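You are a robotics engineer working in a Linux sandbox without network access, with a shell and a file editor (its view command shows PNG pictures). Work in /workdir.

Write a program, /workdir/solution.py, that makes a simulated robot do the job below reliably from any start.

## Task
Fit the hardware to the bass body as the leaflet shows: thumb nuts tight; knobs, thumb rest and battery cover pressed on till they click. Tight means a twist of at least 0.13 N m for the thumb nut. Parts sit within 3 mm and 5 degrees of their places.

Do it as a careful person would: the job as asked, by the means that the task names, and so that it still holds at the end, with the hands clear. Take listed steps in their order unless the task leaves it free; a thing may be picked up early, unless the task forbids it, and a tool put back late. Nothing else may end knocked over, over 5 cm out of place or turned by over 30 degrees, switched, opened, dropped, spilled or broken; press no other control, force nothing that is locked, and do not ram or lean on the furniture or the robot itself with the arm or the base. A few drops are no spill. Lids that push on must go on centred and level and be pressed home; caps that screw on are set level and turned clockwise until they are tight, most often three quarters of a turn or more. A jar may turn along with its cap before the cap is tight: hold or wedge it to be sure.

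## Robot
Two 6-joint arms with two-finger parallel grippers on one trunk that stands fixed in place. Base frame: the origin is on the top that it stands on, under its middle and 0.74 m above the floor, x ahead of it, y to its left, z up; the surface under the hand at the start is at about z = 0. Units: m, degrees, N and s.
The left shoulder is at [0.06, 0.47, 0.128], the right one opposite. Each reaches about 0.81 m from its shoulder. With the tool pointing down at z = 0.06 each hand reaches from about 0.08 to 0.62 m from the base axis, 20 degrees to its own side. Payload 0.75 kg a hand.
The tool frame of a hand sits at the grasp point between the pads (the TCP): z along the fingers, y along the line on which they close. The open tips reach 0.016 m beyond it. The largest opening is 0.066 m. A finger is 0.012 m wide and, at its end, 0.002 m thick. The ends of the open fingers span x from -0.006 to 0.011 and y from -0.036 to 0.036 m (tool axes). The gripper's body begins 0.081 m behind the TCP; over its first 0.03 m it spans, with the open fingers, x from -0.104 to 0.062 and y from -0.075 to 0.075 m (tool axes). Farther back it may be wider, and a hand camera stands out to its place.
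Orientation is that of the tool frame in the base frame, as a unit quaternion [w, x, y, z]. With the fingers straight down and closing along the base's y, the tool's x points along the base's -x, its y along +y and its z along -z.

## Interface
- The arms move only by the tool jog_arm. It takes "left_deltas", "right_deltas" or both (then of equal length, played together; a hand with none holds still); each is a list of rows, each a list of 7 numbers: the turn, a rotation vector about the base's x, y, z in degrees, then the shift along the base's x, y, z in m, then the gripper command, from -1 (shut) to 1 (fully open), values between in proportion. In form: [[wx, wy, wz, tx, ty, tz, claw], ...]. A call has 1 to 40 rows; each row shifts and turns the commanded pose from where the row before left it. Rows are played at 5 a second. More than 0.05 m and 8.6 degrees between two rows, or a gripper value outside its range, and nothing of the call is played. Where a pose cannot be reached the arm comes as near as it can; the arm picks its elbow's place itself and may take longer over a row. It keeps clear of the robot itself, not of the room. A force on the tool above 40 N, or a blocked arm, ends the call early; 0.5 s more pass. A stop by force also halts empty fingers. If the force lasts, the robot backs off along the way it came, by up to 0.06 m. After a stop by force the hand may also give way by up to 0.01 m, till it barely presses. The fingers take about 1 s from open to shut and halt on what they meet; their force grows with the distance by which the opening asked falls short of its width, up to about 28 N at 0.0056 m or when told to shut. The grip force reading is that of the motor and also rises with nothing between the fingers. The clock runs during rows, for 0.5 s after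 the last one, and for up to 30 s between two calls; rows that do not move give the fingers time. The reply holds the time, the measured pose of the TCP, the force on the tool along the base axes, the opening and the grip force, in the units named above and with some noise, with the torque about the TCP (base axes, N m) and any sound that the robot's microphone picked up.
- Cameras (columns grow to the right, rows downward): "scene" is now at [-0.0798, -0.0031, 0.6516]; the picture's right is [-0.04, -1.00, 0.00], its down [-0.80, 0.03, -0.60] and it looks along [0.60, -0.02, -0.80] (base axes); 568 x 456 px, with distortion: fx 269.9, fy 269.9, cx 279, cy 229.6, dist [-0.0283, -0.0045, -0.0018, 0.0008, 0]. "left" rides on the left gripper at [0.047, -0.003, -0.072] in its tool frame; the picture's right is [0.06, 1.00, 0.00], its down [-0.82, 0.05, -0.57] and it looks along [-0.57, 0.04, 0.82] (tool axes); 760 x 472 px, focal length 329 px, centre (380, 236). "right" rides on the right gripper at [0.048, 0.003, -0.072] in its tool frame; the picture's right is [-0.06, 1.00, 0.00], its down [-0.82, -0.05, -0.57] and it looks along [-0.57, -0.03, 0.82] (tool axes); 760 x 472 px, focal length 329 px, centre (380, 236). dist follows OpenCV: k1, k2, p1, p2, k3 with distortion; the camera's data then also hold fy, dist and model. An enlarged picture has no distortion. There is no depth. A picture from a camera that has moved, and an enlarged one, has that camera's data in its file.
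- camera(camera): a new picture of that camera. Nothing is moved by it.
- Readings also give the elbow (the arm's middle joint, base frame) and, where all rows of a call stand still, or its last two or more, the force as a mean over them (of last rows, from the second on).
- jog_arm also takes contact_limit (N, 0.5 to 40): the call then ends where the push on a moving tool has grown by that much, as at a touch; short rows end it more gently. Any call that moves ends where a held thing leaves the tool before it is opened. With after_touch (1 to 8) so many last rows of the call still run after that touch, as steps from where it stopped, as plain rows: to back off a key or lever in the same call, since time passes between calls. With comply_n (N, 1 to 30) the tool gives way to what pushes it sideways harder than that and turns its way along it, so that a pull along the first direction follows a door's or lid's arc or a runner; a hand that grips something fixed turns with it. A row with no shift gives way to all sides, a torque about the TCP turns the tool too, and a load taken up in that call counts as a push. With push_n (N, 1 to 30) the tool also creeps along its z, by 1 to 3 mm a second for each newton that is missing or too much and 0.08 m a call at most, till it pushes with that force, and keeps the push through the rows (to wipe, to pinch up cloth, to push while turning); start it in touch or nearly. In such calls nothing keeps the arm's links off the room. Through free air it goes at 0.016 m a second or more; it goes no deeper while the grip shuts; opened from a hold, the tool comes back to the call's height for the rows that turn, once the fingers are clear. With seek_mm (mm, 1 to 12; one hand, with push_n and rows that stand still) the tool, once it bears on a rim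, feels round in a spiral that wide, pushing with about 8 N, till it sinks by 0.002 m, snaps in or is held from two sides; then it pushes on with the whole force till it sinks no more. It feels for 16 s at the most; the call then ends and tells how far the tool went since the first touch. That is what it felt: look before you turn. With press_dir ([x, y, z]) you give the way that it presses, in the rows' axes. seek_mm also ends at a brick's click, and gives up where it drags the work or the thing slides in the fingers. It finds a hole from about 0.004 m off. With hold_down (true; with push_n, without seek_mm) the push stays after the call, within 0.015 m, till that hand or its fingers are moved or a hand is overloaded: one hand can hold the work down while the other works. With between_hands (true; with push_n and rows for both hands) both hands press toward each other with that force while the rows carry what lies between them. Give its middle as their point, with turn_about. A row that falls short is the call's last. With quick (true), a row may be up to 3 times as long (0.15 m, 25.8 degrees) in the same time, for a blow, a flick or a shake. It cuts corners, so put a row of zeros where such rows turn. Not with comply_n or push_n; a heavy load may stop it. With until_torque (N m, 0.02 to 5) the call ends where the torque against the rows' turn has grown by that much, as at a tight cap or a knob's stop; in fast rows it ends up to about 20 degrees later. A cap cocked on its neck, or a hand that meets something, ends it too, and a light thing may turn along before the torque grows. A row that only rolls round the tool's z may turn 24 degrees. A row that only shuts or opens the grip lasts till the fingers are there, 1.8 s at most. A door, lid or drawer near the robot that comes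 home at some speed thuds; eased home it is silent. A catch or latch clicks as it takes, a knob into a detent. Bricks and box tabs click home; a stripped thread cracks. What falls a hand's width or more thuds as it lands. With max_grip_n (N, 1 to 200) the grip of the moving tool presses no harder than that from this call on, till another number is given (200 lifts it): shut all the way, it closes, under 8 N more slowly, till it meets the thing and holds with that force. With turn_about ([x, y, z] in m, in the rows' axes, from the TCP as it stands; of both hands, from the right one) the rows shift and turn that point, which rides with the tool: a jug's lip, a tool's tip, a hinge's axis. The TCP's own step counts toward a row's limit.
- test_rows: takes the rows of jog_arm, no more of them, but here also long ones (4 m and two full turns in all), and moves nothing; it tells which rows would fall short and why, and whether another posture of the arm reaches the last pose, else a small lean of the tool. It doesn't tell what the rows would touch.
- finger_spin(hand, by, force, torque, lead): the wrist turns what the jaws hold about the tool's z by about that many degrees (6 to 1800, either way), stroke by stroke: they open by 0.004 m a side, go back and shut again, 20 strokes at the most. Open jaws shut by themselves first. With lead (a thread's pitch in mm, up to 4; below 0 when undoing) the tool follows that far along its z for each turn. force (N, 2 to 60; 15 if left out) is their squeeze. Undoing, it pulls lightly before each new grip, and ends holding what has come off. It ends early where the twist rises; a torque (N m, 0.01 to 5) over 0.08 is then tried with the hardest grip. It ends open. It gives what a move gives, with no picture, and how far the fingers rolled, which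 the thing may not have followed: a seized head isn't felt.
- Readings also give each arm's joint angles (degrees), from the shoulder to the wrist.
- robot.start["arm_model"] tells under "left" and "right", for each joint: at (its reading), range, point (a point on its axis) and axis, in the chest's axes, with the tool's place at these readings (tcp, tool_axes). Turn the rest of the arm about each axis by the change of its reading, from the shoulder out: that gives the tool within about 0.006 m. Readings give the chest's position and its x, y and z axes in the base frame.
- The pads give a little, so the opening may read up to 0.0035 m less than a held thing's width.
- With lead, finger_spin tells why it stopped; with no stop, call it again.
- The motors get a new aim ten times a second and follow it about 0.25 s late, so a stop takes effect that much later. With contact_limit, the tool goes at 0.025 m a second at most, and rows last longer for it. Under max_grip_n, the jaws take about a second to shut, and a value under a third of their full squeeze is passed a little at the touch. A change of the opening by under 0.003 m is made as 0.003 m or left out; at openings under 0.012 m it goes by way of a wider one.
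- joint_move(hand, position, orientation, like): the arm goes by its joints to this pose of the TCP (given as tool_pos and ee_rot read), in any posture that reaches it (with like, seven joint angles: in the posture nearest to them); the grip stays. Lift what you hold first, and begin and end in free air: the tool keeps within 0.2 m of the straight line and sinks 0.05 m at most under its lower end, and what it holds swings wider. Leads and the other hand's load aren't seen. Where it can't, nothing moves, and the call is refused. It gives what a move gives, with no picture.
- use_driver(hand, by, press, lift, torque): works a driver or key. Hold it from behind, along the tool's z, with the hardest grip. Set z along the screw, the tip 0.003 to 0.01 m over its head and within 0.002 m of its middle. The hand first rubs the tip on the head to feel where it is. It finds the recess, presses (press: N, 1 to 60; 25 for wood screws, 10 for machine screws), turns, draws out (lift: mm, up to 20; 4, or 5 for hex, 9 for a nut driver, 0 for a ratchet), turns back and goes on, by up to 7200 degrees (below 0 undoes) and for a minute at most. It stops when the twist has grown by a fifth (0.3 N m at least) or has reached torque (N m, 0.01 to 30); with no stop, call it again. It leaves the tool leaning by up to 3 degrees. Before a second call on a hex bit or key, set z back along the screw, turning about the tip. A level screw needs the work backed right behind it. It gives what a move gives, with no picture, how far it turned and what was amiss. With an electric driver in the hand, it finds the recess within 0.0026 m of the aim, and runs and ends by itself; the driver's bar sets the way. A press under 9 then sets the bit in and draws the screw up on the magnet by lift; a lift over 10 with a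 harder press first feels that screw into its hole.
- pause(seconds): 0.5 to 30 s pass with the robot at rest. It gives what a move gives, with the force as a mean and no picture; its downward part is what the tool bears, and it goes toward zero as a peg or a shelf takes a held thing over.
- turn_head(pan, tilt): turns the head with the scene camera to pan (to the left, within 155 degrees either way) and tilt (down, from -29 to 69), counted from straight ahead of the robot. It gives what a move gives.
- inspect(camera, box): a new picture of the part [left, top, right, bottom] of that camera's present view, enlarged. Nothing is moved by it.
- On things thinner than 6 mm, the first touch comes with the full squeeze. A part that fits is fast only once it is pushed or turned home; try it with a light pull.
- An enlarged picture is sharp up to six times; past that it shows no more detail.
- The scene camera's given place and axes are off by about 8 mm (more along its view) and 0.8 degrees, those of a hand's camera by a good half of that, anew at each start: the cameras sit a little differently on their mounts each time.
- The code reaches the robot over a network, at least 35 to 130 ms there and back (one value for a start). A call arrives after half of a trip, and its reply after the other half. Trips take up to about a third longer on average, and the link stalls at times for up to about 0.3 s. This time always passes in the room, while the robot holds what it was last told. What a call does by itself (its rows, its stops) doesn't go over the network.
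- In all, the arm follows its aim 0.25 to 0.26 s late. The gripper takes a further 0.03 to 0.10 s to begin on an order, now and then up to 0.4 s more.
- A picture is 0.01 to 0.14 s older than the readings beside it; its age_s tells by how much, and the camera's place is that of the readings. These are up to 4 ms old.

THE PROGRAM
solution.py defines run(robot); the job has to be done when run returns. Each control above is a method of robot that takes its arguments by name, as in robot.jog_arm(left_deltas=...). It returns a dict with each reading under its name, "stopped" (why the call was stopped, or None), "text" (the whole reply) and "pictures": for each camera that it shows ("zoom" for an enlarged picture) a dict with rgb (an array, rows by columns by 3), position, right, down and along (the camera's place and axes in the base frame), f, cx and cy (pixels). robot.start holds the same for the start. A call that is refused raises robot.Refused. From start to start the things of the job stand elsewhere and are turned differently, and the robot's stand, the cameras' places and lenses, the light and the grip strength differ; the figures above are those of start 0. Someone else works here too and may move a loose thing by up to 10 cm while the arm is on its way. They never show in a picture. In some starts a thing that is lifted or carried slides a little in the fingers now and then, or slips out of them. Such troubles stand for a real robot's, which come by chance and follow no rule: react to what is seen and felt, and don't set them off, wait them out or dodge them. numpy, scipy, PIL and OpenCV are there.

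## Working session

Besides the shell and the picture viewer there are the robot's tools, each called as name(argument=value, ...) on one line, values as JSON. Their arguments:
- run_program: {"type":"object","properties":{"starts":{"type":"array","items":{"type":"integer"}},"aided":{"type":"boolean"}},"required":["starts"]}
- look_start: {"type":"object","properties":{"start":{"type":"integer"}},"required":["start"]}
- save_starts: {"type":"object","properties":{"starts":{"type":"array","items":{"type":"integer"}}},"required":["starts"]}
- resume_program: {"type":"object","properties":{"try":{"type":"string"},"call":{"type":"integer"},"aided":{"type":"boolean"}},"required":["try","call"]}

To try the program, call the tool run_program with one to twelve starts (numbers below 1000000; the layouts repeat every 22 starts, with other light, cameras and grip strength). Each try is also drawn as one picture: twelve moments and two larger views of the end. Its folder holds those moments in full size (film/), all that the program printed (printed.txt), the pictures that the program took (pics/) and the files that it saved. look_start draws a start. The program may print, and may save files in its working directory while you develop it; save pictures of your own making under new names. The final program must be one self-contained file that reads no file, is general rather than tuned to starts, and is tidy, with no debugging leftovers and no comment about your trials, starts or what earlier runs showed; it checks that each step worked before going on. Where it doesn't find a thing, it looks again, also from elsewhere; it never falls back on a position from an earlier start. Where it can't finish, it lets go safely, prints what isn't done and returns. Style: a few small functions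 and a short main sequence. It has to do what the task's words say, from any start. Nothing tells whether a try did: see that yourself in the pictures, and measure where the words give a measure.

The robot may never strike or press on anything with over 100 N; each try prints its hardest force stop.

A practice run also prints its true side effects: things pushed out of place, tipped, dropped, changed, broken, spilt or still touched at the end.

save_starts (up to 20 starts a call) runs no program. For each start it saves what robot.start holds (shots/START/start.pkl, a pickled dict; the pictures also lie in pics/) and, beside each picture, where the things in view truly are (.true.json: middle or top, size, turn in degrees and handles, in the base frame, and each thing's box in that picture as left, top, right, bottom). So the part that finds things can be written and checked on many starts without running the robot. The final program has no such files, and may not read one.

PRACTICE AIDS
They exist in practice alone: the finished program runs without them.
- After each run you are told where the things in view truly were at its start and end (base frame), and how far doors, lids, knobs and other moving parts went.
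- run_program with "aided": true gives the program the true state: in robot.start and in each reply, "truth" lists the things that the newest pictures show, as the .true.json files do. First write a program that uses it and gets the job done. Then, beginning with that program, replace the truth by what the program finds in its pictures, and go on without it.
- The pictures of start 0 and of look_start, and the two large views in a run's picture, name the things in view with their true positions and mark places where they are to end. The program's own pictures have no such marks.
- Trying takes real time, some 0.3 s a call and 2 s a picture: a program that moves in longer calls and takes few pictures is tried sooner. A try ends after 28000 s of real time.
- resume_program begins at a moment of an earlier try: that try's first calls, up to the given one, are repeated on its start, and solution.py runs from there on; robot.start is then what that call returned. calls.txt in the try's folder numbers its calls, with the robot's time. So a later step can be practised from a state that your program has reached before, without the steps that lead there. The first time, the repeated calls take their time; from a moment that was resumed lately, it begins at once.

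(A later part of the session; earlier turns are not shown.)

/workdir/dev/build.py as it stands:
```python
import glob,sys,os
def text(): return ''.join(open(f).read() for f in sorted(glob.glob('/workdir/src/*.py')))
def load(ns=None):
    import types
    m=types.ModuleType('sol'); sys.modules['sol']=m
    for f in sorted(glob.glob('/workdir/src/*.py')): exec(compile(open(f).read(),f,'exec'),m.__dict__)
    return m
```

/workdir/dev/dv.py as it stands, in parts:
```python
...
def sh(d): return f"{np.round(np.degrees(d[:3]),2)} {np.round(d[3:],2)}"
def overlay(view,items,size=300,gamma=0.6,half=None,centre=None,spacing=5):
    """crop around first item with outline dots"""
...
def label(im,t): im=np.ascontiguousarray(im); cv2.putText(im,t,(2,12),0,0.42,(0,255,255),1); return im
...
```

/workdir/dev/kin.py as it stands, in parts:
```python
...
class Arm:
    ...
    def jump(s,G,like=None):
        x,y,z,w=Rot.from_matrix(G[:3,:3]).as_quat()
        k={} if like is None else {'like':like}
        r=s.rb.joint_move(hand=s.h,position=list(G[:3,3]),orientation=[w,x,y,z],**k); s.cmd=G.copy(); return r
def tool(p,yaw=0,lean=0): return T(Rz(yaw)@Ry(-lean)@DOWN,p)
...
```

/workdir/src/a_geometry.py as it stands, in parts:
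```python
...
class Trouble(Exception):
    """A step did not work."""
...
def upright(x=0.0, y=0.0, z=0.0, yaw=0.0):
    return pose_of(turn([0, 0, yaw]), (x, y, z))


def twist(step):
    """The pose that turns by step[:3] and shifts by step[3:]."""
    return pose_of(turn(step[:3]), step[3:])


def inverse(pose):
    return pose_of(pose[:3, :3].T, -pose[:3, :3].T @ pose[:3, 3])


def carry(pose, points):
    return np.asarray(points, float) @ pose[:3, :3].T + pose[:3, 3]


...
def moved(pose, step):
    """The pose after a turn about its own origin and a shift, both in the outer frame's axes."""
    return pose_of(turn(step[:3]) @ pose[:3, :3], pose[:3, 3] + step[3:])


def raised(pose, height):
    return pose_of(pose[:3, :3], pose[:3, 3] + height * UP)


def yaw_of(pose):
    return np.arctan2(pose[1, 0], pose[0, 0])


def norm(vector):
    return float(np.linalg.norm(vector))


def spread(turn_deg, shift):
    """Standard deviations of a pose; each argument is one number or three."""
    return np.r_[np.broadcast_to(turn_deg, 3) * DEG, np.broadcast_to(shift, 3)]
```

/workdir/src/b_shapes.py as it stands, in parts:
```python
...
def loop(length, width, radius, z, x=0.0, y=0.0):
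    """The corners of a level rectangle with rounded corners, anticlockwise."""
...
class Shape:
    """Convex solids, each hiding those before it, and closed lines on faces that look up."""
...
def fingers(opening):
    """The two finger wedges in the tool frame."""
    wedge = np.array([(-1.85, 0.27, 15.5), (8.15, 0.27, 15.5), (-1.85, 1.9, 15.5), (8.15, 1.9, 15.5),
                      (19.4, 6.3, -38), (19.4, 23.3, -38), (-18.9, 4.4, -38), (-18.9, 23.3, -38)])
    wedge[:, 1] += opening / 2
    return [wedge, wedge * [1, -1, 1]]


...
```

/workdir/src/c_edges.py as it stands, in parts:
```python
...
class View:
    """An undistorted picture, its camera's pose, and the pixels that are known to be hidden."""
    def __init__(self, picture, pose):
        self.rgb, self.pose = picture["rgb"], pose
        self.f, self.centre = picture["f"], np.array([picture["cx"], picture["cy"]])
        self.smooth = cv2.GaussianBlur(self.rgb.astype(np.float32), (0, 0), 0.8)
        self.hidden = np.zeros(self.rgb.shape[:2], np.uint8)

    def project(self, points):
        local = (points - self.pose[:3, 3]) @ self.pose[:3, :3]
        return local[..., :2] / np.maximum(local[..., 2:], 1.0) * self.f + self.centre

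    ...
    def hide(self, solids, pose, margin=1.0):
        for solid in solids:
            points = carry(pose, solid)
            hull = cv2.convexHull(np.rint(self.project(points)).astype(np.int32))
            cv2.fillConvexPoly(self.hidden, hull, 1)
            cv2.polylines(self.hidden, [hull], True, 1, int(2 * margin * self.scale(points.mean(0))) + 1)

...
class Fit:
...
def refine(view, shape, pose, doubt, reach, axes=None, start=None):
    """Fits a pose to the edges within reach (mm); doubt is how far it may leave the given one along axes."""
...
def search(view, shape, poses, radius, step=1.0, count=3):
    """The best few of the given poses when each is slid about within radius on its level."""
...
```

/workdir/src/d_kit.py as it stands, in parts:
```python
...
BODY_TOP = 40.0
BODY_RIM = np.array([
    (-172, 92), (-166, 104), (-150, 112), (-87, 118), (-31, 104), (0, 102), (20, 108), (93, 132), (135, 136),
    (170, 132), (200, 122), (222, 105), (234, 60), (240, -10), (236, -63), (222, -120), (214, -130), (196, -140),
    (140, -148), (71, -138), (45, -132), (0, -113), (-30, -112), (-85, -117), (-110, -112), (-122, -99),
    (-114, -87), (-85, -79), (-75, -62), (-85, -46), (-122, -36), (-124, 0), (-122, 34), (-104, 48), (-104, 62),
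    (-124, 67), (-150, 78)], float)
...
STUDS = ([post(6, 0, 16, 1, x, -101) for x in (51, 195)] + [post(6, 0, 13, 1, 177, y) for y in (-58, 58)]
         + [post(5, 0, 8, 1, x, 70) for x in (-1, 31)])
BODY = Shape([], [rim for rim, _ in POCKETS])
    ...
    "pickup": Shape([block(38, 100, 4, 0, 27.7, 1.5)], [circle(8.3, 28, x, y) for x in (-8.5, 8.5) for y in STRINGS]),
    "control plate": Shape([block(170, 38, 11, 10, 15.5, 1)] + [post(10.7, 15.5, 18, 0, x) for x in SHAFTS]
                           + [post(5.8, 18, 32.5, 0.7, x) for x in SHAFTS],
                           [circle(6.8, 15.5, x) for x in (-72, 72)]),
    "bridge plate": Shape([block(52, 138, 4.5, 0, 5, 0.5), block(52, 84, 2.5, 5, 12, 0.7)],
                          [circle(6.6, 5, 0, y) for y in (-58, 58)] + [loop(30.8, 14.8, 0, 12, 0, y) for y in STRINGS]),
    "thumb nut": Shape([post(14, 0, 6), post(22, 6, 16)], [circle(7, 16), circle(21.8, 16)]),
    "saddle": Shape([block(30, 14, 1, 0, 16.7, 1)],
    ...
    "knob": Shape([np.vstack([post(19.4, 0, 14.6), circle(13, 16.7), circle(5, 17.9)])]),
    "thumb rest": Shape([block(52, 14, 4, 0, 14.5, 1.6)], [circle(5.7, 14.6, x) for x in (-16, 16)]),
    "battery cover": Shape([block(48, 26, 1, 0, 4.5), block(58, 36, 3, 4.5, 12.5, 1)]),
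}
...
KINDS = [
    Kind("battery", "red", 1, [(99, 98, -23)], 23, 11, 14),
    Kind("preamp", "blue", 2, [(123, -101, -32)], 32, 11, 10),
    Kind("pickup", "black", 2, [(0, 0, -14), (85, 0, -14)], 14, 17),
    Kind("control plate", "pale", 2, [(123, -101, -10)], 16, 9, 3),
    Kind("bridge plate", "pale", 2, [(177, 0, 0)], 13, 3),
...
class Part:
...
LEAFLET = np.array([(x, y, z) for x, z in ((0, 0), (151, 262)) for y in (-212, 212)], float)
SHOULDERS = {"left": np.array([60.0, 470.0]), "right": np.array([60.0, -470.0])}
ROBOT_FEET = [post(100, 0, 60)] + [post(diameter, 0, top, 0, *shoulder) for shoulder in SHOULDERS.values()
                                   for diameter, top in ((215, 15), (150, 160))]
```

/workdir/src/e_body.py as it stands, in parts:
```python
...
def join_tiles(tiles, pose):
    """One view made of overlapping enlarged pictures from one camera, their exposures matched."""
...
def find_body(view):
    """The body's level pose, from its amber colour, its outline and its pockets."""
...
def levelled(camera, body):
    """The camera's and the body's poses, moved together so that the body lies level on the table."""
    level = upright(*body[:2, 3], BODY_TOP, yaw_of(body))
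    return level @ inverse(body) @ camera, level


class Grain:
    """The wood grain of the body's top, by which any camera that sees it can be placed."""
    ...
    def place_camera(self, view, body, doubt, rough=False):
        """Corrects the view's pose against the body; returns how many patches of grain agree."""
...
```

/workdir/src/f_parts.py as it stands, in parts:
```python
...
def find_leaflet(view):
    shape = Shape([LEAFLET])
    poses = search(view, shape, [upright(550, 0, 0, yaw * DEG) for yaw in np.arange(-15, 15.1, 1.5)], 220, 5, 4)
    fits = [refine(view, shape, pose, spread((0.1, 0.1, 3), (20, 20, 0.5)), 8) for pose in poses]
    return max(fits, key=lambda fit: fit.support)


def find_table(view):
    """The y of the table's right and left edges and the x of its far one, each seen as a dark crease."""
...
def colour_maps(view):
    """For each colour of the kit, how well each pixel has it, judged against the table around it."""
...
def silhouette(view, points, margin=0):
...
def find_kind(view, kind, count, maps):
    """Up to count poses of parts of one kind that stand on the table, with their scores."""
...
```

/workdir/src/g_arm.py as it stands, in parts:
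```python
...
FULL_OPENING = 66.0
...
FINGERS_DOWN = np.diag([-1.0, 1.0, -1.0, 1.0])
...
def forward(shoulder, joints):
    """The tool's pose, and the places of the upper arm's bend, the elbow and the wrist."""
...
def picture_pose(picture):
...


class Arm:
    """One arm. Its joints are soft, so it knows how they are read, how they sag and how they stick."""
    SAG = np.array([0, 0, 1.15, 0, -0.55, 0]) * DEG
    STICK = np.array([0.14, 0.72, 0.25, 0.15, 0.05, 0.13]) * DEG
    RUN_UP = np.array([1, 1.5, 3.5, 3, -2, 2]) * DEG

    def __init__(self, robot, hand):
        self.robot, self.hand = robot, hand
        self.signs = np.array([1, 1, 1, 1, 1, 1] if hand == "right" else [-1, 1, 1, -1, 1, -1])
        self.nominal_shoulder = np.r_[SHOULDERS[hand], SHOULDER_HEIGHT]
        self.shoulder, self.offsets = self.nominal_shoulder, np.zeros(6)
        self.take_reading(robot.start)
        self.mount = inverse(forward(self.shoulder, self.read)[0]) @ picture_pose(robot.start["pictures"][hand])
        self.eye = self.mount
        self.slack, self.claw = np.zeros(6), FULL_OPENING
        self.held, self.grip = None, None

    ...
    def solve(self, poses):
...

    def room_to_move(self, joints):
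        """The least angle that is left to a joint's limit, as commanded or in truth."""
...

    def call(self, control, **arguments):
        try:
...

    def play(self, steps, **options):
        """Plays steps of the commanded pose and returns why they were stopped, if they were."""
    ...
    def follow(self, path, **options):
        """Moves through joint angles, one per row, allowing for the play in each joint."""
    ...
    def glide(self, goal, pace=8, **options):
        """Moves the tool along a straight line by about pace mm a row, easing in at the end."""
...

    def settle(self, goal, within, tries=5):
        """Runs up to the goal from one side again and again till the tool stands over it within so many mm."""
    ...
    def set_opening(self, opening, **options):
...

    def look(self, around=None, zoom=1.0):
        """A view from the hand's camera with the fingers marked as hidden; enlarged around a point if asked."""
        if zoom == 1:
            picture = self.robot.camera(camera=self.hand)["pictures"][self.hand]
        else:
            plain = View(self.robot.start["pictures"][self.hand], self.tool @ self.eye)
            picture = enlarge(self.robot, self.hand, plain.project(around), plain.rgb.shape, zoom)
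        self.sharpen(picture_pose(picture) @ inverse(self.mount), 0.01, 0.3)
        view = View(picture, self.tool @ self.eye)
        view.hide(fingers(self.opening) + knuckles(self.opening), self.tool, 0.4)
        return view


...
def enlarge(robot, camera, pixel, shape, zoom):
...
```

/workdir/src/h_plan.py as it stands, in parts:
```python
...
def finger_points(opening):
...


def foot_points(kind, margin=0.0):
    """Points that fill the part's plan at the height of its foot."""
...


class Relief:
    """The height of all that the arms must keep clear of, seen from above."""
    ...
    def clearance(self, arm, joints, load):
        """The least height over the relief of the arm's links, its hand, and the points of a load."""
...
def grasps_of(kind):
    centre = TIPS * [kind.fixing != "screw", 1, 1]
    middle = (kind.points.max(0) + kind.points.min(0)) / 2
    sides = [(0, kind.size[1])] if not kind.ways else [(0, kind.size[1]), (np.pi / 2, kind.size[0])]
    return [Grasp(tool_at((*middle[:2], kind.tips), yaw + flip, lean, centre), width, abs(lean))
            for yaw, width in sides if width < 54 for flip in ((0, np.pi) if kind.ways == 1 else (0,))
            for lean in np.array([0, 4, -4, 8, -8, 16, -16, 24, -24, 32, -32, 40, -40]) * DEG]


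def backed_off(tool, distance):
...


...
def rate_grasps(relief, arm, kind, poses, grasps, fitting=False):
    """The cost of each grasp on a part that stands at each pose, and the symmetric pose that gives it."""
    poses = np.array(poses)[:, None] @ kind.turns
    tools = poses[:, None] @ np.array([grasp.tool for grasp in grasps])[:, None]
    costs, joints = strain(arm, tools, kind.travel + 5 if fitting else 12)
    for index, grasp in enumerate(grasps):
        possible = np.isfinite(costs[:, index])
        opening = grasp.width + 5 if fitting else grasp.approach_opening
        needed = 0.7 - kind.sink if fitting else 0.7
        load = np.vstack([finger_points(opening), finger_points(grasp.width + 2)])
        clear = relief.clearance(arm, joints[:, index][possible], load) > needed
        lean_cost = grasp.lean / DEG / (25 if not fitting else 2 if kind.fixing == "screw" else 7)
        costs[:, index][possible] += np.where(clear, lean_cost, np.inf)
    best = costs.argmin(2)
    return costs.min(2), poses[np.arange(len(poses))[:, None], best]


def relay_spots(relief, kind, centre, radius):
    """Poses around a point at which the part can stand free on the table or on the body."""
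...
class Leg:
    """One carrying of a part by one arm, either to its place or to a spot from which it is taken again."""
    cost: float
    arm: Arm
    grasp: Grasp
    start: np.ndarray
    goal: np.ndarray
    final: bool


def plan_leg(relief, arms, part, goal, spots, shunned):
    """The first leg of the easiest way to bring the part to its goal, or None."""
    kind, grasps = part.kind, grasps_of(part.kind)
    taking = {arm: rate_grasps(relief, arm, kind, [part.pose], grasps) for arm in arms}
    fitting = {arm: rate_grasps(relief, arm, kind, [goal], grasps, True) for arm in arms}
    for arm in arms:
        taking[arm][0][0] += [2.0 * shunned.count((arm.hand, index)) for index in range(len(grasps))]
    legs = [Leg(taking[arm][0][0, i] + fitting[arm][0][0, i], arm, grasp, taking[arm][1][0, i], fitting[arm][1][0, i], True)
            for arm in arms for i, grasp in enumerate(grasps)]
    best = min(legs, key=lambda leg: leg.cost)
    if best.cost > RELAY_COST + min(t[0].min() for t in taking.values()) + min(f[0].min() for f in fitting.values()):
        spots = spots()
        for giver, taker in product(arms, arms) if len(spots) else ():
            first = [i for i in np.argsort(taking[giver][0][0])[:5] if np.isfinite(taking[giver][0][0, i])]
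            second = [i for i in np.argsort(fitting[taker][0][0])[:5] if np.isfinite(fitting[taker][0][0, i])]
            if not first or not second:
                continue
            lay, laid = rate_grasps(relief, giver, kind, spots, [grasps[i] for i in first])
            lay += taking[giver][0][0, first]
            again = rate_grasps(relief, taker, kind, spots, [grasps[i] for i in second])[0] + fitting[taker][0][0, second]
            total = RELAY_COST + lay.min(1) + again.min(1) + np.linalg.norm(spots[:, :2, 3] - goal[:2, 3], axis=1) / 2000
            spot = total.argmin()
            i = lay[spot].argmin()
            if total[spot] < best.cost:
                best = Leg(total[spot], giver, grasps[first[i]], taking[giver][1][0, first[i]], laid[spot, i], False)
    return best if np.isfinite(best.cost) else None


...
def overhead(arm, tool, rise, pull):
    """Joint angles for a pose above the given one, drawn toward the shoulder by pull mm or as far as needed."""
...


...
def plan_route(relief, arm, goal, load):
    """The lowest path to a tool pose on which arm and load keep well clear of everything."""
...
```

```bash
cd /workdir && python3 - <<'E'
import re
def sub(f,a,b):
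    s=open(f).read(); assert a in s,(f,a); open(f,'w').write(s.replace(a,b))
sub('src/d_kit.py',"((215, 15), (150, 160))","((215, 15), (150, 80), (100, 160))")
sub('src/h_plan.py',"if width < 54 for","if width < 60 for")
sub('src/h_plan.py',"""        costs[:, index][possible] += np.where(clear, lean_cost, np.inf)""","""        costs[:, index][possible] += np.where(clear, lean_cost + max(grasp.width - 42, 0) / 25, np.inf)""")
sub('src/g_arm.py',"RUN_UP = np.array([1, 1.5, 3.5, 3, -2, 2]) * DEG","RUN_UP = np.array([1, 1.5, 3.5, -2.5, -3, 2]) * DEG")
sub('src/h_plan.py',"""    final: bool
""","""    final: bool
    tag: tuple  # the hand and the grasp's number
""")
sub('src/h_plan.py',"fitting[arm][1][0, i], True)\n","fitting[arm][1][0, i], True,\n                (arm.hand, i))\n")
sub('src/h_plan.py',"laid[spot, i], False)","laid[spot, i], False,\n                           (giver.hand, first[i]))")
E
cat > src/i_bench.py <<'E'


# ---------------------------------------------------------------- the bench

HEAD_TILT = 58
SEARCH_ORDER = ["pickup", "control plate", "bridge plate", "preamp", "battery", "battery cover", "thumb rest", "knob",
                "thumb nut", "saddle"]


def note(*words):
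    pass


class Bench:
    """What is known of the table: the room, the body and every part."""

    def __init__(self, robot):
        self.robot = robot
        self.arms = [Arm(robot, hand) for hand in SHOULDERS]
        self.parts, self.working = [], None
        self.table = self.leaflet = self.body = self.grain = self.scene_pose = None

    def relief(self, without=None):
        return Relief(self.table, self.leaflet, self.body, [part for part in self.parts if part is not without])

    def travel(self, arm, goal):
        """Moves a hand and its load through free air; the other hand gets out of the way first."""
        if self.working not in (None, arm):
            self.park()
        self.working = arm
        load = finger_points(arm.claw if arm.held is None else arm.opening)
        if arm.held is not None:
            load = np.vstack([load, carry(arm.grip, foot_points(arm.held.kind, 1))])
        stopped = arm.follow(plan_route(self.relief(arm.held), arm, goal, load))
        if stopped:
            raise Trouble(f"the arm was stopped on its way: {stopped}")

    def park(self):
        if self.working is not None:
            self.travel(self.working, parking_pose(self.working))
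        self.working = None

    def scene(self, box, zoom):
        """The scene camera's view of a box of its picture, joined from enlarged tiles."""
        shape = self.robot.start["pictures"]["scene"]["rgb"].shape
        size = np.array(shape[1::-1]) / zoom
        counts = np.maximum(np.ceil((np.subtract(box[2:], box[:2]) - 0.1 * size) / (0.9 * size)), 1).astype(int)
        middles = [(box[i] + box[i + 2]) / 2 + (np.arange(counts[i]) - (counts[i] - 1) / 2) * 0.9 * size[i]
                   for i in (0, 1)]
        tiles = [enlarge(self.robot, "scene", (x, y), shape, zoom) for y in middles[1] for x in middles[0]]
        return join_tiles(tiles, picture_pose(tiles[0]) if self.scene_pose is None else self.scene_pose)

    def scene_of(self, points, zoom):
        plain = View(self.robot.start["pictures"]["scene"], self.scene_pose)
        pixels = plain.project(points)
        return self.scene(np.r_[pixels.min(0), pixels.max(0)], zoom)

    def hide_fixtures(self, view):
        """Leaves only the bare table unhidden."""
        right, left, far = self.table
        view.hidden |= ~silhouette(view, loop(far + 20, left - right - 16, 0, 0, far / 2 - 18, (left + right) / 2))
        view.hide([LEAFLET], self.leaflet, 3)
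        view.hide(ROBOT_FEET, np.eye(4), 5)
        walls = [np.array([(*corner, z) for corner in side for z in (0, -BODY_TOP)])
                 for side in zip(BODY_RIM, np.roll(BODY_RIM, 1, 0))]
        view.hide(walls, self.body, 3)
        top = view.project(carry(self.body, np.insert(BODY_RIM, 2, 0, axis=1)))
        cv2.fillPoly(view.hidden, [top.astype(np.int32)], 1)

    def sight_body(self, arm, view=None):
        """The body's pose as this arm has it just here, or None if too little of its grain is in view."""
        view = view or arm.look()
        for part in self.parts:
            view.hide(part.kind.shape.solids, arm.tool @ arm.grip if part is arm.held else part.pose, 3)
        view.hide(STUDS, self.body, 2)
        assumed = view.pose
        for rough in (False, True):
            if self.grain.place_camera(view, self.body, spread(0.2, 3) * (1 + 3 * rough), rough) >= 15:
                seen, view.pose = assumed @ inverse(view.pose) @ self.body, assumed
                return seen
            view.pose = assumed
        return None


def parking_pose(arm):
    return upright(300, arm.shoulder[1], 280) @ FINGERS_DOWN


def survey(bench):
    """Finds the body, the leaflet and the table's edges; returns the view of the whole table."""
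    for arm in bench.arms:
        goal = parking_pose(arm)
        arm.call("joint_move", hand=arm.hand, position=(goal[:3, 3] / 1000).tolist(), orientation=[0, 0, 1, 0])
    bench.robot.turn_head(pan=0, tilt=HEAD_TILT)
    view = bench.scene((20, 80, 548, 355), 3)
    body = find_body(view)
    bench.scene_pose, bench.body = levelled(view.pose, body.pose)
    close = bench.scene_of(carry(bench.body, np.insert(BODY_RIM * 0.9, 2, 0, axis=1)), 5)
    body = refine(close, BODY, bench.body, spread(1, 10), 1.5)
    if body.support < 0.6:
        raise Trouble("the body was not found")
    bench.grain = Grain(close, body.pose)
    bench.scene_pose, bench.body = levelled(close.pose, body.pose)
    view.pose = bench.scene_pose
    bench.leaflet = find_leaflet(view).pose
    view.hide([LEAFLET], bench.leaflet, 3)
    bench.table = find_table(view)
    return view


def list_parts(bench, view):
    """Adds the parts that the view shows on the table and that are still missing from the bench's list."""
    bench.hide_fixtures(view)
    for part in bench.parts:
        view.hide(part.kind.shape.solids, part.pose, 3)
    maps = colour_maps(view)
    for kind in sorted(KINDS, key=lambda kind: SEARCH_ORDER.index(kind.name)):
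        missing = len(kind.places) - sum(part.kind is kind for part in bench.parts)
        for score, pose in find_kind(view, kind, missing, maps) if missing else ():
            bench.parts.append(Part(kind, upright(*pose[:2, 3], 0, yaw_of(pose))))
            taken = silhouette(view, carry(pose, kind.points), 2)
            view.hidden[taken] = 1
            for colour in maps.values():
                colour[taken] = 0
            note("found", kind.name, score, pose[:2, 3])


# ---------------------------------------------------------------- calibration

def fit_fingers(arm, view):
    """Where the finger wedges are seen, in the tool frame that the camera's given place implies."""
    view.pose, shape = arm.mount, Shape(fingers(arm.opening))
    view.hidden[:] = 1
    view.hidden[:400, 120:-120] = 0
    starts = [pose for z in range(-15, 16, 3) for pose in search(view, shape, [upright(z=z)], 13, 1, 2)]
    return max((refine(view, shape, np.eye(4), spread(0.45, 5), 1.5, start=pose) for pose in starts),
               key=lambda fit: fit.strength)


def viewpoints(bench, arm, count):
    """Tool poses in varied postures from which the hand's camera looks at the body from well above it."""
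    bearing = np.arctan2(*(bench.body[:2, 3] - arm.shoulder[:2])[::-1])
    tools = []
    for x, y, roll, out, side, distance in product((-20, 50, 120), (-50, 0, 50), (-75, -35, 0, 35, 75), (-12, 0, 22),
                                                   (-18, 0, 18), (200, 250)):
        tool = (upright(yaw=bearing) @ twist(np.r_[side * DEG, -out * DEG, 0, 0, 0, 0]) @ upright(yaw=roll * DEG)
                @ FINGERS_DOWN)
        tool[:3, 3] = carry(bench.body, (x, y, 0)) - carry(tool @ arm.eye, (0, -0.2 * distance, distance))
        tools.append(tool)
    tools = np.array(tools)
    joints = arm.solve(tools)
    usable = ((arm.room_to_move(joints) > 6 * DEG) & ((tools @ arm.eye)[:, 2, 2] < -0.62) & (tools[:, 2, 3] > 125)
              & (bench.relief().clearance(arm, joints, finger_points(FULL_OPENING)) > 50))
    tools, joints = tools[usable], joints[usable] * [2, 1.5, 1.5, 1, 1, 0.7]
    chosen = [np.linalg.norm(joints - joints.mean(0), axis=1).argmin()]
    while len(chosen) < count:
        chosen.append(np.linalg.norm(joints[:, None] - joints[chosen], axis=2).min(1).argmax())
    return tools[chosen[:1] + sorted(chosen[1:], key=lambda index: joints[index, 5])]


def adjust(bench, sightings, body, eyes):
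    """Fits each arm's joint offsets, shoulder and camera, and the body's place, to the sightings of the body."""
    doubts = np.r_[np.full(6, 2.5 * DEG), 0.7, 0.7, 2, spread(0.4, (0.4, 0.4, 0.8))]

    def misses(values):
        bench.body = moved(body, np.r_[0, 0, values[:3] * [1 * DEG, 12, 12], 0])
        for arm, own in zip(bench.arms, values[3:].reshape(2, -1) * doubts):
            arm.offsets, arm.shoulder = own[:6], arm.nominal_shoulder + own[6:9]
            arm.eye = twist(own[9:]) @ eyes.get(arm, arm.mount)
        return np.concatenate([values] + [
            gap(bench.body @ camera, forward(arm.shoulder, read + arm.offsets)[0] @ arm.eye) / spread(0.12, 0.6)
            for arm, read, camera in sightings])

    return misses(optimize.least_squares(misses, np.zeros(3 + 2 * len(doubts)), loss="soft_l1", f_scale=2).x)


def calibrate(bench):
    """Learns where each hand and its camera truly are for given readings."""
    body, sightings, eyes = bench.body, [], {}
    for arm in bench.arms:
        best = Fit(np.eye(4))
        for tool in viewpoints(bench, arm, 8):
            bench.travel(arm, tool)
            view = arm.look()
            if best.support < 0.85:
                seen = fit_fingers(arm, View(view.picture, arm.mount))
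                best = max(best, seen, key=lambda fit: fit.strength)
                eyes[arm] = arm.eye = inverse(best.pose) @ arm.mount
                view = arm.view(view.picture)
            view.hide(STUDS, bench.body, 5)
            patches = bench.grain.place_camera(view, bench.body, spread(5, 25), True)
            if patches >= 30:
                sightings.append((arm, arm.read, inverse(bench.body) @ view.pose))
                residual = adjust(bench, sightings, body, eyes)
            note("cal", arm.hand, patches, best.support, np.std(residual[33:]))
        if sum(sighting[0] is arm for sighting in sightings) < 4:
            raise Trouble(f"the {arm.hand} hand's camera did not see the body")
    bench.park()
    shift = bench.body @ inverse(body)
    bench.scene_pose, bench.leaflet = shift @ bench.scene_pose, shift @ bench.leaflet
E
python3 - <<'E'
def sub(f,a,b):
    s=open(f).read(); assert a in s,(f,a); open(f,'w').write(s.replace(a,b))
sub('/workdir/src/c_edges.py','''self.rgb, self.pose = picture["rgb"], pose''','''self.picture, self.rgb, self.pose = picture, picture["rgb"], pose''')
sub('/workdir/src/g_arm.py','''        view = View(picture, self.tool @ self.eye)
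        view.hide(''','''        return self.view(picture)

    def view(self, picture):
        view = View(picture, self.tool @ self.eye)
        view.hide(''')
E
cat > dev/harness.py <<'E'
import sys; sys.path.insert(0,'/workdir/dev')
from dv import *
import dv,traceback,copy
class Proxy:
    def __init__(s,robot): s.r=robot; s.start=robot.start; s.Refused=robot.Refused; s.n=0; s.t=0; s.log=[]; s.truth=robot.start.get('truth'); s.keep=True
    def __getattr__(s,n):
        if n.startswith('__'): raise AttributeError(n)
        f=getattr(s.r,n)
        def g(**k):
            s.n+=1; r=f(**k); s.t=r.get('time',s.t); s.last=r
            if r.get('truth'): s.truth=r['truth']
            q=dict(r); q['pictures']={c:{a:b for a,b in p.items() if a!='rgb'} for c,p in r.get('pictures',{}).items()}; s.log.append((n,k,q))
            extra={a:b for a,b in r.items() if a not in ('text','pictures','truth','time','stopped','chest position','chest axes','head pan, tilt') and not a.startswith(('left_','right_')) and 'joints allow' not in a}
            if r.get('stopped') or extra: note('   >',n,r.get('stopped'),extra)
            return r
        return g
    def __getstate__(s): return dict(start=s.start,n=s.n,t=s.t)
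    def __setstate__(s,d): s.__dict__.update(d)
RB=None; LOG=None
def fmt(w):
    if isinstance(w,(float,np.floating)): return '%.2f'%w
    if isinstance(w,np.ndarray) and w.shape==(6,): return sh(w)
    if isinstance(w,np.ndarray) and w.shape==(4,4): return '(%.1f %.1f %.1f %.1f°)'%(*w[:3,3],yaw_of(w)/DEG)
    return str(w)
def note(*w): LOG.write(f'{RB.n} {RB.t:.0f}s '+' '.join(fmt(x) for x in w)+'\n'); LOG.flush()
def snap(name,view,items,**k):
    try: cv2.imwrite(f'snap_{RB.n:04d}_{name}.jpg',label(overlay(view,items,**k),f'{RB.n} {name}')[:,:,::-1],[1,93])
    except Exception as e: note('snapfail',e)
def checkpoint(bench,name):
    pickle.dump(bench,open(f'ck_{name}.pkl','wb')); note('CK',name)
def restore(path):
    b=pickle.load(open(path,'rb')); now=RB.start; RB.start=b.robot.start; RB.n=b.robot.n; b.robot=RB
    K={k.name:k for k in KINDS}
    for a in b.arms: a.robot=RB
    for p in b.parts: p.kind=K[p.kind.name]
    return b
def main(robot,fn):
    global RB,LOG
    RB=Proxy(robot); LOG=open('log.txt','w'); S.note=note; S.snap=snap; S.checkpoint=checkpoint; t=time.time()
    try: fn(RB)
    except Exception: note(traceback.format_exc()); print(traceback.format_exc()[-700:])
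    finally: pickle.dump(RB.log,open('log.pkl','wb')); print('calls',RB.n,'robot s',RB.t,'real',round(time.time()-t),'cpu',round(time.process_time()))
E
cat > solution.py <<'E'
import sys; sys.path.insert(0,'/workdir/dev')
import harness as H
from harness import *
def exp(rb):
    b=Bench(rb); view=survey(b); note('body',b.body,b.table,b.leaflet); calibrate(b); view.pose=b.scene_pose; list_parts(b,view)
    for a in b.arms: note(a.hand,a.offsets/DEG,a.shoulder,gap(a.eye,a.mount))
    note('body',b.body@upright(34,-6),b.leaflet); checkpoint(b,'cal')
def run(robot): H.main(robot,exp)
E
```

```text
(no output)
```

run_program(starts=[26,29])

```text
start 26: the program ran to its end; ended at 88 s after 45 calls; force stops 0; side effects: none; picture: runs/009_start26/film.png
truly, at the start (base frame, m): bass body middle [0.298, -0.005, 0.028], turned -3.0 degrees; pickup middle [0.541, 0.418, 0.014], turned 111.0 degrees; pickup middle [0.308, 0.289, 0.014], turned -135.0 degrees; preamp module middle [0.349, 0.202, 0.009], turned -163.0 degrees; block battery middle [0.282, 0.438, 0.009], turned -114.0 degrees; bridge plate middle [0.457, -0.282, 0.006], turned 92.0 degrees; saddle middle [0.353, -0.48, 0.009], turned 75.0 degrees; saddle middle [0.151, -0.222, 0.009], turned -117.0 degrees; saddle middle [0.206, -0.242, 0.009], turned -85.0 degrees; saddle middle [0.535, -0.353, 0.009], turned 13.0 degrees; control plate middle [0.227, -0.413, 0.016], turned -109.0 degrees; battery cover middle [0.607, 0.256, 0.006], turned -82.0 degrees; thumb rest middle [0.151, 0.249, 0.008], turned -159.0 degrees; dome knob middle [0.414, 0.358, 0.009], turned -59.0 degrees; dome knob middle [0.552, 0.321, 0.009], turned -28.0 degrees; dome knob middle [0.4, 0.45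, 0.009], turned -120.0 degrees
truly, at the end (base frame, m): bass body middle [0.298, -0.005, 0.028], turned -3.0 degrees; pickup middle [0.541, 0.418, 0.014], turned 111.0 degrees; pickup middle [0.308, 0.289, 0.014], turned -135.0 degrees; preamp module middle [0.349, 0.202, 0.009], turned -163.0 degrees; block battery middle [0.282, 0.438, 0.009], turned -114.0 degrees; bridge plate middle [0.457, -0.282, 0.006], turned 92.0 degrees; saddle middle [0.353, -0.48, 0.009], turned 75.0 degrees; saddle middle [0.151, -0.222, 0.009], turned -117.0 degrees; saddle middle [0.206, -0.242, 0.009], turned -85.0 degrees; saddle middle [0.535, -0.353, 0.009], turned 13.0 degrees; control plate middle [0.227, -0.413, 0.016], turned -109.0 degrees; battery cover middle [0.607, 0.256, 0.006], turned -82.0 degrees; thumb rest middle [0.151, 0.249, 0.008], turned -159.0 degrees; dome knob middle [0.414, 0.358, 0.009], turned -59.0 degrees; dome knob middle [0.552, 0.321, 0.009], turned -28.0 degrees; dome knob middle [0.4, 0.45, 0.009], turned -120.0 degrees
calls 45 robot s 88.0 real 114 cpu 39

start 29: the program ran to its end; ended at 86 s after 47 calls; force stops 0; side effects: none; picture: runs/009_start29/film.png
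truly, at the start (base frame, m): bass body middle [0.307, 0.054, 0.028], turned -176.0 degrees; pickup middle [0.161, 0.311, 0.014], turned -48.0 degrees; pickup middle [0.236, 0.453, 0.014], turned 66.0 degrees; preamp module middle [0.482, 0.339, 0.009], turned 153.0 degrees; block battery middle [0.351, 0.24, 0.009], turned 6.0 degrees; bridge plate middle [0.431, -0.193, 0.006], turned 106.0 degrees; saddle middle [0.607, -0.335, 0.009], turned -145.0 degrees; saddle middle [0.409, -0.341, 0.009], turned 101.0 degrees; saddle middle [0.275, -0.321, 0.009], turned 119.0 degrees; saddle middle [0.368, -0.472, 0.009], turned -131.0 degrees; control plate middle [0.101, -0.208, 0.016], turned 31.0 degrees; battery cover middle [0.536, 0.472, 0.006], turned -90.0 degrees; thumb rest middle [0.621, 0.396, 0.008], turned -152.0 degrees; dome knob middle [0.583, 0.329, 0.009], turned -153.0 degrees; dome knob middle [0.612, 0.191, 0.009], turned 47.0 degrees; dome knob middle [0.36, 0.347, 0.009], turned 82.0 degrees
truly, at the end (base frame, m): bass body middle [0.307, 0.054, 0.028], turned -176.0 degrees; pickup middle [0.161, 0.311, 0.014], turned -48.0 degrees; pickup middle [0.236, 0.453, 0.014], turned 66.0 degrees; preamp module middle [0.482, 0.339, 0.009], turned 153.0 degrees; block battery middle [0.351, 0.24, 0.009], turned 6.0 degrees; bridge plate middle [0.431, -0.193, 0.006], turned 106.0 degrees; saddle middle [0.607, -0.335, 0.009], turned -145.0 degrees; saddle middle [0.409, -0.341, 0.009], turned 101.0 degrees; saddle middle [0.275, -0.321, 0.009], turned 119.0 degrees; saddle middle [0.368, -0.472, 0.009], turned -131.0 degrees; control plate middle [0.101, -0.208, 0.016], turned 31.0 degrees; battery cover middle [0.536, 0.472, 0.006], turned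 -90.0 degrees; thumb rest middle [0.621, 0.396, 0.008], turned -152.0 degrees; dome knob middle [0.583, 0.329, 0.009], turned -153.0 degrees; dome knob middle [0.612, 0.191, 0.009], turned 47.0 degrees; dome knob middle [0.36, 0.347, 0.009], turned 82.0 degrees
calls 47 robot s 85.9 real 115 cpu 38
```

```bash
cd /workdir && cat runs/009_start26/log.txt; grep -v found runs/009_start29/log.txt; tail -3 runs/009_start26/calls.txt | cut -c1-200
```

```text
4 4s    > inspect None {'2.77 times; it has an f, cx and cy of its own': ''}
5 4s    > inspect None {'2.94 times; it has an f, cx and cy of its own': ''}
6 4s    > inspect None {'2.77 times; it has an f, cx and cy of its own': ''}
7 4s    > inspect None {'2.77 times; it has an f, cx and cy of its own': ''}
8 4s    > inspect None {'2.94 times; it has an f, cx and cy of its own': ''}
9 4s    > inspect None {'2.77 times; it has an f, cx and cy of its own': ''}
10 4s    > inspect None {'4.96 times; it has an f, cx and cy of its own': ''}
11 4s    > inspect None {'4.93 times; it has an f, cx and cy of its own': ''}
11 4s body (251.6 7.6 40.0 -3.0°) (np.int64(-646), np.int64(558), np.int64(736)) (531.3 -6.8 0.1 -2.2°)
13 11s    > camera None {'taken': ''}
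13 11s cal left 249 0.85 0.04
15 16s    > camera None {'taken': ''}
15 16s cal left 471 0.87 0.14
17 21s    > camera None {'taken': ''}
17 21s cal left 336 0.87 0.21
19 25s    > camera None {'taken': ''}
19 25s cal left 446 0.87 0.36
21 30s    > camera None {'taken': ''}
21 30s cal left 307 0.87 0.37
23 34s    > camera None {'taken': ''}
23 34s cal left 442 0.87 0.41
25 37s    > camera None {'taken': ''}
25 37s cal left 264 0.87 0.41
27 41s    > camera None {'taken': ''}
27 41s cal left 359 0.87 0.39
30 52s    > camera None {'taken': ''}
30 52s cal right 227 0.92 0.37
32 58s    > camera None {'taken': ''}
32 58s cal right 427 0.92 0.44
34 62s    > camera None {'taken': ''}
34 62s cal right 345 0.92 0.53
36 66s    > camera None {'taken': ''}
36 66s cal right 311 0.92 0.53
38 71s    > camera None {'taken': ''}
38 71s cal right 390 0.92 0.56
40 75s    > camera None {'taken': ''}
40 75s cal right 302 0.92 0.60
42 79s    > camera None {'taken': ''}
42 79s cal right 439 0.92 0.62
44 83s    > camera None {'taken': ''}
44 83s cal right 333 0.92 0.63
45 88s found pickup 0.94 [308.45 292.49]
45 88s found pickup 0.85 [541.7  420.47]
45 88s found control plate 0.56 [ 228.12 -412.96]
45 88s found bridge plate 0.82 [ 457.06 -279.81]
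45 88s found preamp 0.92 [349.83 204.51]
45 88s found battery 0.74 [282.04 440.97]
45 88s found battery cover 0.65 [606.53 258.41]
45 88s found thumb rest 0.83 [150.74 251.97]
45 88s found knob 0.95 [400.28 453.23]
45 88s found knob 0.94 [552.19 324.  ]
45 88s found knob 0.92 [413.96 360.53]
45 88s found thumb nut 0.67 [ 460.83 -564.95]
45 88s found thumb nut 0.67 [ 643.9  -437.95]
45 88s found thumb nut 0.62 [ 484.17 -400.09]
45 88s found thumb nut 0.61 [ 336.1  -368.69]
45 88s found saddle 0.87 [ 150.5  -220.08]
45 88s found saddle 0.84 [ 205.77 -239.49]
45 88s found saddle 0.71 [ 352.84 -477.61]
45 88s found saddle 0.68 [ 535.19 -350.31]
45 88s left [ 4.38  3.21 -3.24] [ 0.02  0.33 -5.66] [ 59.97 472.23 126.76] [ 0.2   0.25 -0.12] [ 6.56  2.02 -6.75]
45 88s right [-75.66  -2.91 -51.78] [ 4.4   1.44 -0.75] [  60.   -472.15  126.47] [-0.09 -0.17 -0.21] [-3.22 -0.2  -1.16]
45 88s body (297.7 -3.9 40.0 -3.2°) (543.7 -11.3 0.1 -2.4°)
45 88s CK cal
4 5s    > inspect None {'2.85 times; it has an f, cx and cy of its own': ''}
5 5s    > inspect None {'2.96 times; it has an f, cx and cy of its own': ''}
6 5s    > inspect None {'2.86 times; it has an f, cx and cy of its own': ''}
7 5s    > inspect None {'2.85 times; it has an f, cx and cy of its own': ''}
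8 5s    > inspect None {'2.95 times; it has an f, cx and cy of its own': ''}
9 5s    > inspect None {'2.85 times; it has an f, cx and cy of its own': ''}
10 5s    > inspect None {'4.93 times; it has an f, cx and cy of its own': ''}
11 5s    > inspect None {'4.97 times; it has an f, cx and cy of its own': ''}
12 5s    > inspect None {'4.92 times; it has an f, cx and cy of its own': ''}
13 5s    > inspect None {'4.95 times; it has an f, cx and cy of its own': ''}
13 5s body (333.8 61.4 40.0 -175.9°) (np.int64(-640), np.int64(562), np.int64(744)) (540.8 -69.4 -0.1 1.1°)
15 11s    > camera None {'taken': ''}
15 11s cal left 347 0.92 0.03
17 16s    > camera None {'taken': ''}
17 16s cal left 397 0.92 0.33
19 20s    > camera None {'taken': ''}
19 20s cal left 303 0.92 0.41
21 24s    > camera None {'taken': ''}
21 24s cal left 451 0.92 0.42
23 29s    > camera None {'taken': ''}
23 29s cal left 431 0.92 0.46
25 33s    > camera None {'taken': ''}
25 33s cal left 261 0.92 0.50
27 35s    > camera None {'taken': ''}
27 35s cal left 275 0.92 0.56
29 39s    > camera None {'taken': ''}
29 39s cal left 442 0.92 0.56
32 51s    > camera None {'taken': ''}
32 51s cal right 319 0.94 0.53
34 56s    > camera None {'taken': ''}
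34 56s cal right 351 0.94 0.53
36 60s    > camera None {'taken': ''}
36 60s cal right 433 0.94 0.53
38 64s    > camera None {'taken': ''}
38 64s cal right 324 0.94 0.58
40 69s    > camera None {'taken': ''}
40 69s cal right 363 0.94 0.58
42 73s    > camera None {'taken': ''}
42 73s cal right 229 0.94 0.62
44 77s    > camera None {'taken': ''}
44 77s cal right 373 0.94 0.65
46 80s    > camera None {'taken': ''}
46 80s cal right 403 0.94 0.66
47 86s left [-36.73   4.79   6.48] [ 2.12 -1.48  1.72] [ 59.96 468.83 128.58] [ 0.3  -0.22  0.14] [-3.68 -1.66  0.85]
47 86s right [20.56 18.49  5.69] [-1.86 -0.59  1.92] [  60.01 -468.76  127.94] [ 0.11 -0.1   0.5 ] [-1.68 -1.85 -1.39]
47 86s body (310.1 55.1 40.0 -176.3°) (550.6 -80.5 -0.1 0.8°)
47 86s CK cal
43 83.0 s jog_arm
44 83.1 s camera
45 88.0 s jog_arm
```

```bash
cd /workdir && python3 - <<'E'
def sub(f,a,b):
    s=open(f).read(); assert a in s,(f,a); open(f,'w').write(s.replace(a,b))
sub('/workdir/dev/harness.py',"if r.get('stopped') or extra:","if n not in('inspect','camera') and (r.get('stopped') or extra):")
sub('/workdir/src/i_bench.py','''def note(*words):
    pass
''','''def note(*words):
    pass


def snap(*words, **more):
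    pass


def checkpoint(*words):
    pass
''')
E
cat > src/j_handle.py <<'E'


# ---------------------------------------------------------------- handling parts

def level(pose):
    return upright(*pose[:3, 3], yaw_of(pose))


def within_reach(arm, tool):
    return forward(arm.shoulder, overhead(arm, tool, 0, 0))[0]


def zoom_for(arm, kind, pose):
    """An enlargement at which the part fills about half of the hand camera's picture."""
    view = View(arm.robot.start["pictures"][arm.hand], arm.tool @ arm.eye)
    pixels = view.project(carry(pose, kind.points))
    zoom = (0.55 * np.array(view.rgb.shape[1::-1]) / np.ptp(pixels, axis=0)).min()
    return 1.0 if zoom < 1.3 else min(zoom, 3.5)


def sight_part(arm, kind, pose, radius):
    """Fits a part that stands near the pose to a new picture from the hand's camera."""
    view = arm.look(carry(pose, (0, 0, kind.height / 2)), min(zoom_for(arm, kind, pose), 2.0))
    yaws = np.arange(-9, 9.1, 150 / kind.size.max()) * DEG if kind.ways else [0]
    starts = search(view, kind.shape, [pose @ upright(yaw=yaw) for yaw in yaws], radius, 1.0, 4)
    fit = max((refine(view, kind.shape, start, spread((0.4, 0.4, 3), (4, 4, 2)), 2) for start in starts),
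              key=lambda fit: fit.support + fit.strength)
    snap("part", view, [(kind.shape, fit.pose)])
    note("  sight", kind.name, fit.support, fit.strength, fit.seen, gap(fit.pose, pose))
    return fit


def sight_held(arm, view=None):
    """Measures how the held part lies in the fingers."""
    kind, pose = arm.held.kind, arm.tool @ arm.grip
    zoom = zoom_for(arm, kind, pose)
    if zoom > 1 or view is None:
        view = arm.look(carry(pose, (0, 0, kind.height / 2)), zoom)
    doubt = spread((1, 3, 1), (2, 0.5, 1.5))
    fits = [refine(view, kind.shape, pose, doubt, 1.5, arm.tool[:3, :3], arm.tool @ upright(x) @ arm.grip)
            for x in (0, -2, 2)]
    fit = max(fits, key=lambda fit: fit.support + fit.strength)
    snap("held", view, [(kind.shape, fit.pose)])
    note("  held", fit.support, fit.strength, fit.seen, gap(inverse(arm.tool) @ fit.pose, arm.grip))
    arm.grip = inverse(arm.tool) @ fit.pose
    return fit


def take(bench, part, leg):
    """Looks at the part from close by, grips it and lifts it a little."""
    arm, grasp, kind = leg.arm, leg.grasp, part.kind
    over_top = (kind.height - kind.tips) / np.cos(grasp.lean)
    arm.claw = FULL_OPENING
    bench.travel(arm, within_reach(arm, backed_off(leg.start @ grasp.tool, over_top + 25)))
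    fit = sight_part(arm, kind, leg.start, 16)
    if fit.support < 0.4:
        raise Trouble(f"the {kind.name} is not where it was")
    part.pose = level(fit.pose) if kind.ways else upright(*fit.pose[:3, 3], yaw_of(leg.start))
    tool = part.pose @ grasp.tool
    arm.claw = grasp.approach_opening
    note("  settle", arm.settle(backed_off(tool, min(over_top, 12) + 4), 1.0))
    for _ in range(3):
        arm.glide(tool, 4, contact_limit=12)
        note("  down", gap(tool, arm.tool))
        if gap(tool, arm.tool)[5] > -1:
            break
    arm.set_opening(0)
    note("  grip", arm.opening, grasp.width, arm.reply[arm.hand + "_gripper_force"], gap(tool, arm.tool))
    if not -5 < arm.opening - grasp.width < 2:
        raise Trouble(f"the fingers missed the {kind.name}")
    arm.held, arm.grip = part, inverse(arm.tool) @ part.pose
    arm.grip[1, 3] = (inverse(grasp.tool))[1, 3]


def let_go(arm, opening, rise=25):
    arm.set_opening(opening)
    arm.held = None
    arm.glide(within_reach(arm, backed_off(arm.tool, rise)))


def set_down(bench, part, leg):
    arm = leg.arm
    bench.travel(arm, within_reach(arm, raised(leg.goal, 20) @ inverse(arm.grip)))
    sight_held(arm)
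    arm.settle(raised(leg.goal, 5) @ inverse(arm.grip), 1.5)
    arm.play(np.zeros((6, 6)), push_n=3, press_dir=[0, 0, -1])
    note("  laid", gap(arm.tool @ arm.grip, leg.goal))
    part.pose = upright(*(arm.tool @ arm.grip)[:2, 3], leg.goal[2, 3], yaw_of(arm.tool @ arm.grip))
    let_go(arm, leg.grasp.width + 10)
E
cat > solution.py <<'E'
import sys; sys.path.insert(0,'/workdir/dev')
import harness as H
from harness import *
def where(b,arm,place,tag):
    v=arm.look(); B=b.sight_body(arm,v)
    d=gap(arm.tool@arm.grip,B@place) if B is not None else None
    note('  ',tag,d,'open',arm.opening,'F',arm.reply[arm.hand+'_contact_force']); snap(tag,v,[(arm.held.kind.shape,arm.tool@arm.grip),(arm.held.kind.shape,B@place,(255,0,0))]); return d
def insert(b,part,leg):
    arm,k=leg.arm,part.kind; place=inverse(b.body)@leg.goal
    b.travel(arm,within_reach(arm,raised(leg.goal,k.travel+14)@inverse(arm.grip)))
    sight_held(arm); B=b.sight_body(arm); note('  body',gap(B,b.body))
    goal=B@place
    note('  settle',arm.settle(raised(goal,k.travel+4)@inverse(arm.grip),0.5))
    r=arm.play(np.zeros((10,6)),push_n=10,seek_mm=4,press_dir=[0,0,-1])
    note('  pushed',gap(arm.tool@arm.grip,goal)); sight_held(arm); d=where(b,arm,place,'in')
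    if k.name=='preamp' and d[5]>12:
        arm.play(np.zeros((10,6)),push_n=10,seek_mm=4,press_dir=[0,0,-1]); d=where(b,arm,place,'in2')
    if k.fixing=='click':
        arm.play(np.zeros((12,6)),push_n=22,press_dir=[0,0,-1]); sight_held(arm); where(b,arm,place,'click')
    if k.fixing=='screw':
        for i in range(2):
            arm.call('finger_spin',hand=arm.hand,by=1800,force=15,torque=0.2,lead=1.0); note('  spun',gap(arm.tool@arm.grip,goal),arm.opening,arm.reply['text'][-300:])
        arm.claw=arm.opening
    part.pose,part.place=b.body@place,place
    let_go(arm,leg.grasp.width+8)
    v=arm.look(); B=b.sight_body(arm); snap('end',v,[(k.shape,B@place)])
def exp(rb):
    b=restore('/workdir/runs/009_start26/ck_cal.pkl')
    for k in KINDS:
        for place in k.places:
            part=[p for p in b.parts if p.kind is k and p.place is None][0]
            for it in range(3):
                rel=b.relief(part); leg=plan_leg(rel,b.arms,part,b.body@place,lambda:relay_spots(rel,k,(280,0,yaw_of(b.body)),180),[])
                note(k.name,leg.arm.hand,leg.grasp.width,leg.grasp.lean/DEG,leg.final,leg.goal)
                take(b,part,leg)
                if leg.final: insert(b,part,leg); break
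                set_down(b,part,leg)
        checkpoint(b,k.name.replace(' ','_'))
        if k.name=='bridge plate': break
    b.park()
def run(robot): H.main(robot,exp)
E
```

```text
(no output)
```

resume_program(try="009_start26", call=45)

```text
start 26: the program ran to its end; ended at 239 s after 63 calls; force stops 0; side effects: bk pickup1 is still touched; bk pickup1 does not stay where it was left; picture: runs/010_start26/film.png
truly, at the start (base frame, m): bass body middle [0.298, -0.005, 0.028], turned -3.0 degrees; pickup middle [0.541, 0.418, 0.014], turned 111.0 degrees; pickup middle [0.308, 0.289, 0.014], turned -135.0 degrees; preamp module middle [0.349, 0.202, 0.009], turned -163.0 degrees; block battery middle [0.282, 0.438, 0.009], turned -114.0 degrees; bridge plate middle [0.457, -0.282, 0.006], turned 92.0 degrees; saddle middle [0.353, -0.48, 0.009], turned 75.0 degrees; saddle middle [0.151, -0.222, 0.009], turned -117.0 degrees; saddle middle [0.206, -0.242, 0.009], turned -85.0 degrees; saddle middle [0.535, -0.353, 0.009], turned 13.0 degrees; control plate middle [0.227, -0.413, 0.016], turned -109.0 degrees; battery cover middle [0.607, 0.256, 0.006], turned -82.0 degrees; thumb rest middle [0.151, 0.249, 0.008], turned -159.0 degrees; dome knob middle [0.414, 0.358, 0.009], turned -59.0 degrees; dome knob middle [0.552, 0.321, 0.009], turned -28.0 degrees; dome knob middle [0.4, 0.45, 0.009], turned -120.0 degrees
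truly, at the end (base frame, m): bass body middle [0.291, -0.002, 0.028], turned -4.0 degrees; pickup middle [0.541, 0.418, 0.014], turned 111.0 degrees; pickup middle [0.262, 0.004, 0.061], turned 177.0 degrees; preamp module middle [0.374, -0.104, 0.017], turned 176.0 degrees; block battery middle [0.362, 0.096, 0.027], turned -4.0 degrees; bridge plate middle [0.457, -0.282, 0.006], turned 92.0 degrees; saddle middle [0.353, -0.48, 0.009], turned 75.0 degrees; saddle middle [0.151, -0.222, 0.009], turned -117.0 degrees; saddle middle [0.206, -0.242, 0.009], turned -85.0 degrees; saddle middle [0.535, -0.353, 0.009], turned 13.0 degrees; control plate middle [0.227, -0.413, 0.016], turned -109.0 degrees; battery cover middle [0.607, 0.256, 0.006], turned -82.0 degrees; thumb rest middle [0.151, 0.249, 0.008], turned -159.0 degrees; dome knob middle [0.552, 0.321, 0.009], turned -28.0 degrees; thumb nut middle [0.462, -0.569, 0.008], turned -31.0 degrees; thumb nut middle [0.338, -0.372, 0.008], turned 85.0 degrees
Traceback (most recent call last):
  File "/workdir/dev/harness.py", line 40, in main
    try: fn(RB)
         ~~^^^^
  File "solution.py", line 36, in exp
    if leg.final: insert(b,part,leg); break
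                  ~~~~~~^^^^^^^^^^^^
  File "solution.py", line 11, in insert
    sight_held(arm); B=b.sight_body(arm); note('  body',gap(B,b.body))
                                                        ~~~^^^^^^^^^^
  File "/workdir/src/a_geometry.py", line 54, in gap
    return np.r_[Rotation.from_matrix(goal[:3, :3] @ pose[:3, :3].T).as_rotvec(), goal[:3, 3] - pose[:3, 3]]
                                      ~~~~^^^^^^^^
TypeError: 'NoneType' object is not subscriptable

calls 108 robot s 239.0 real 113 cpu 5
```

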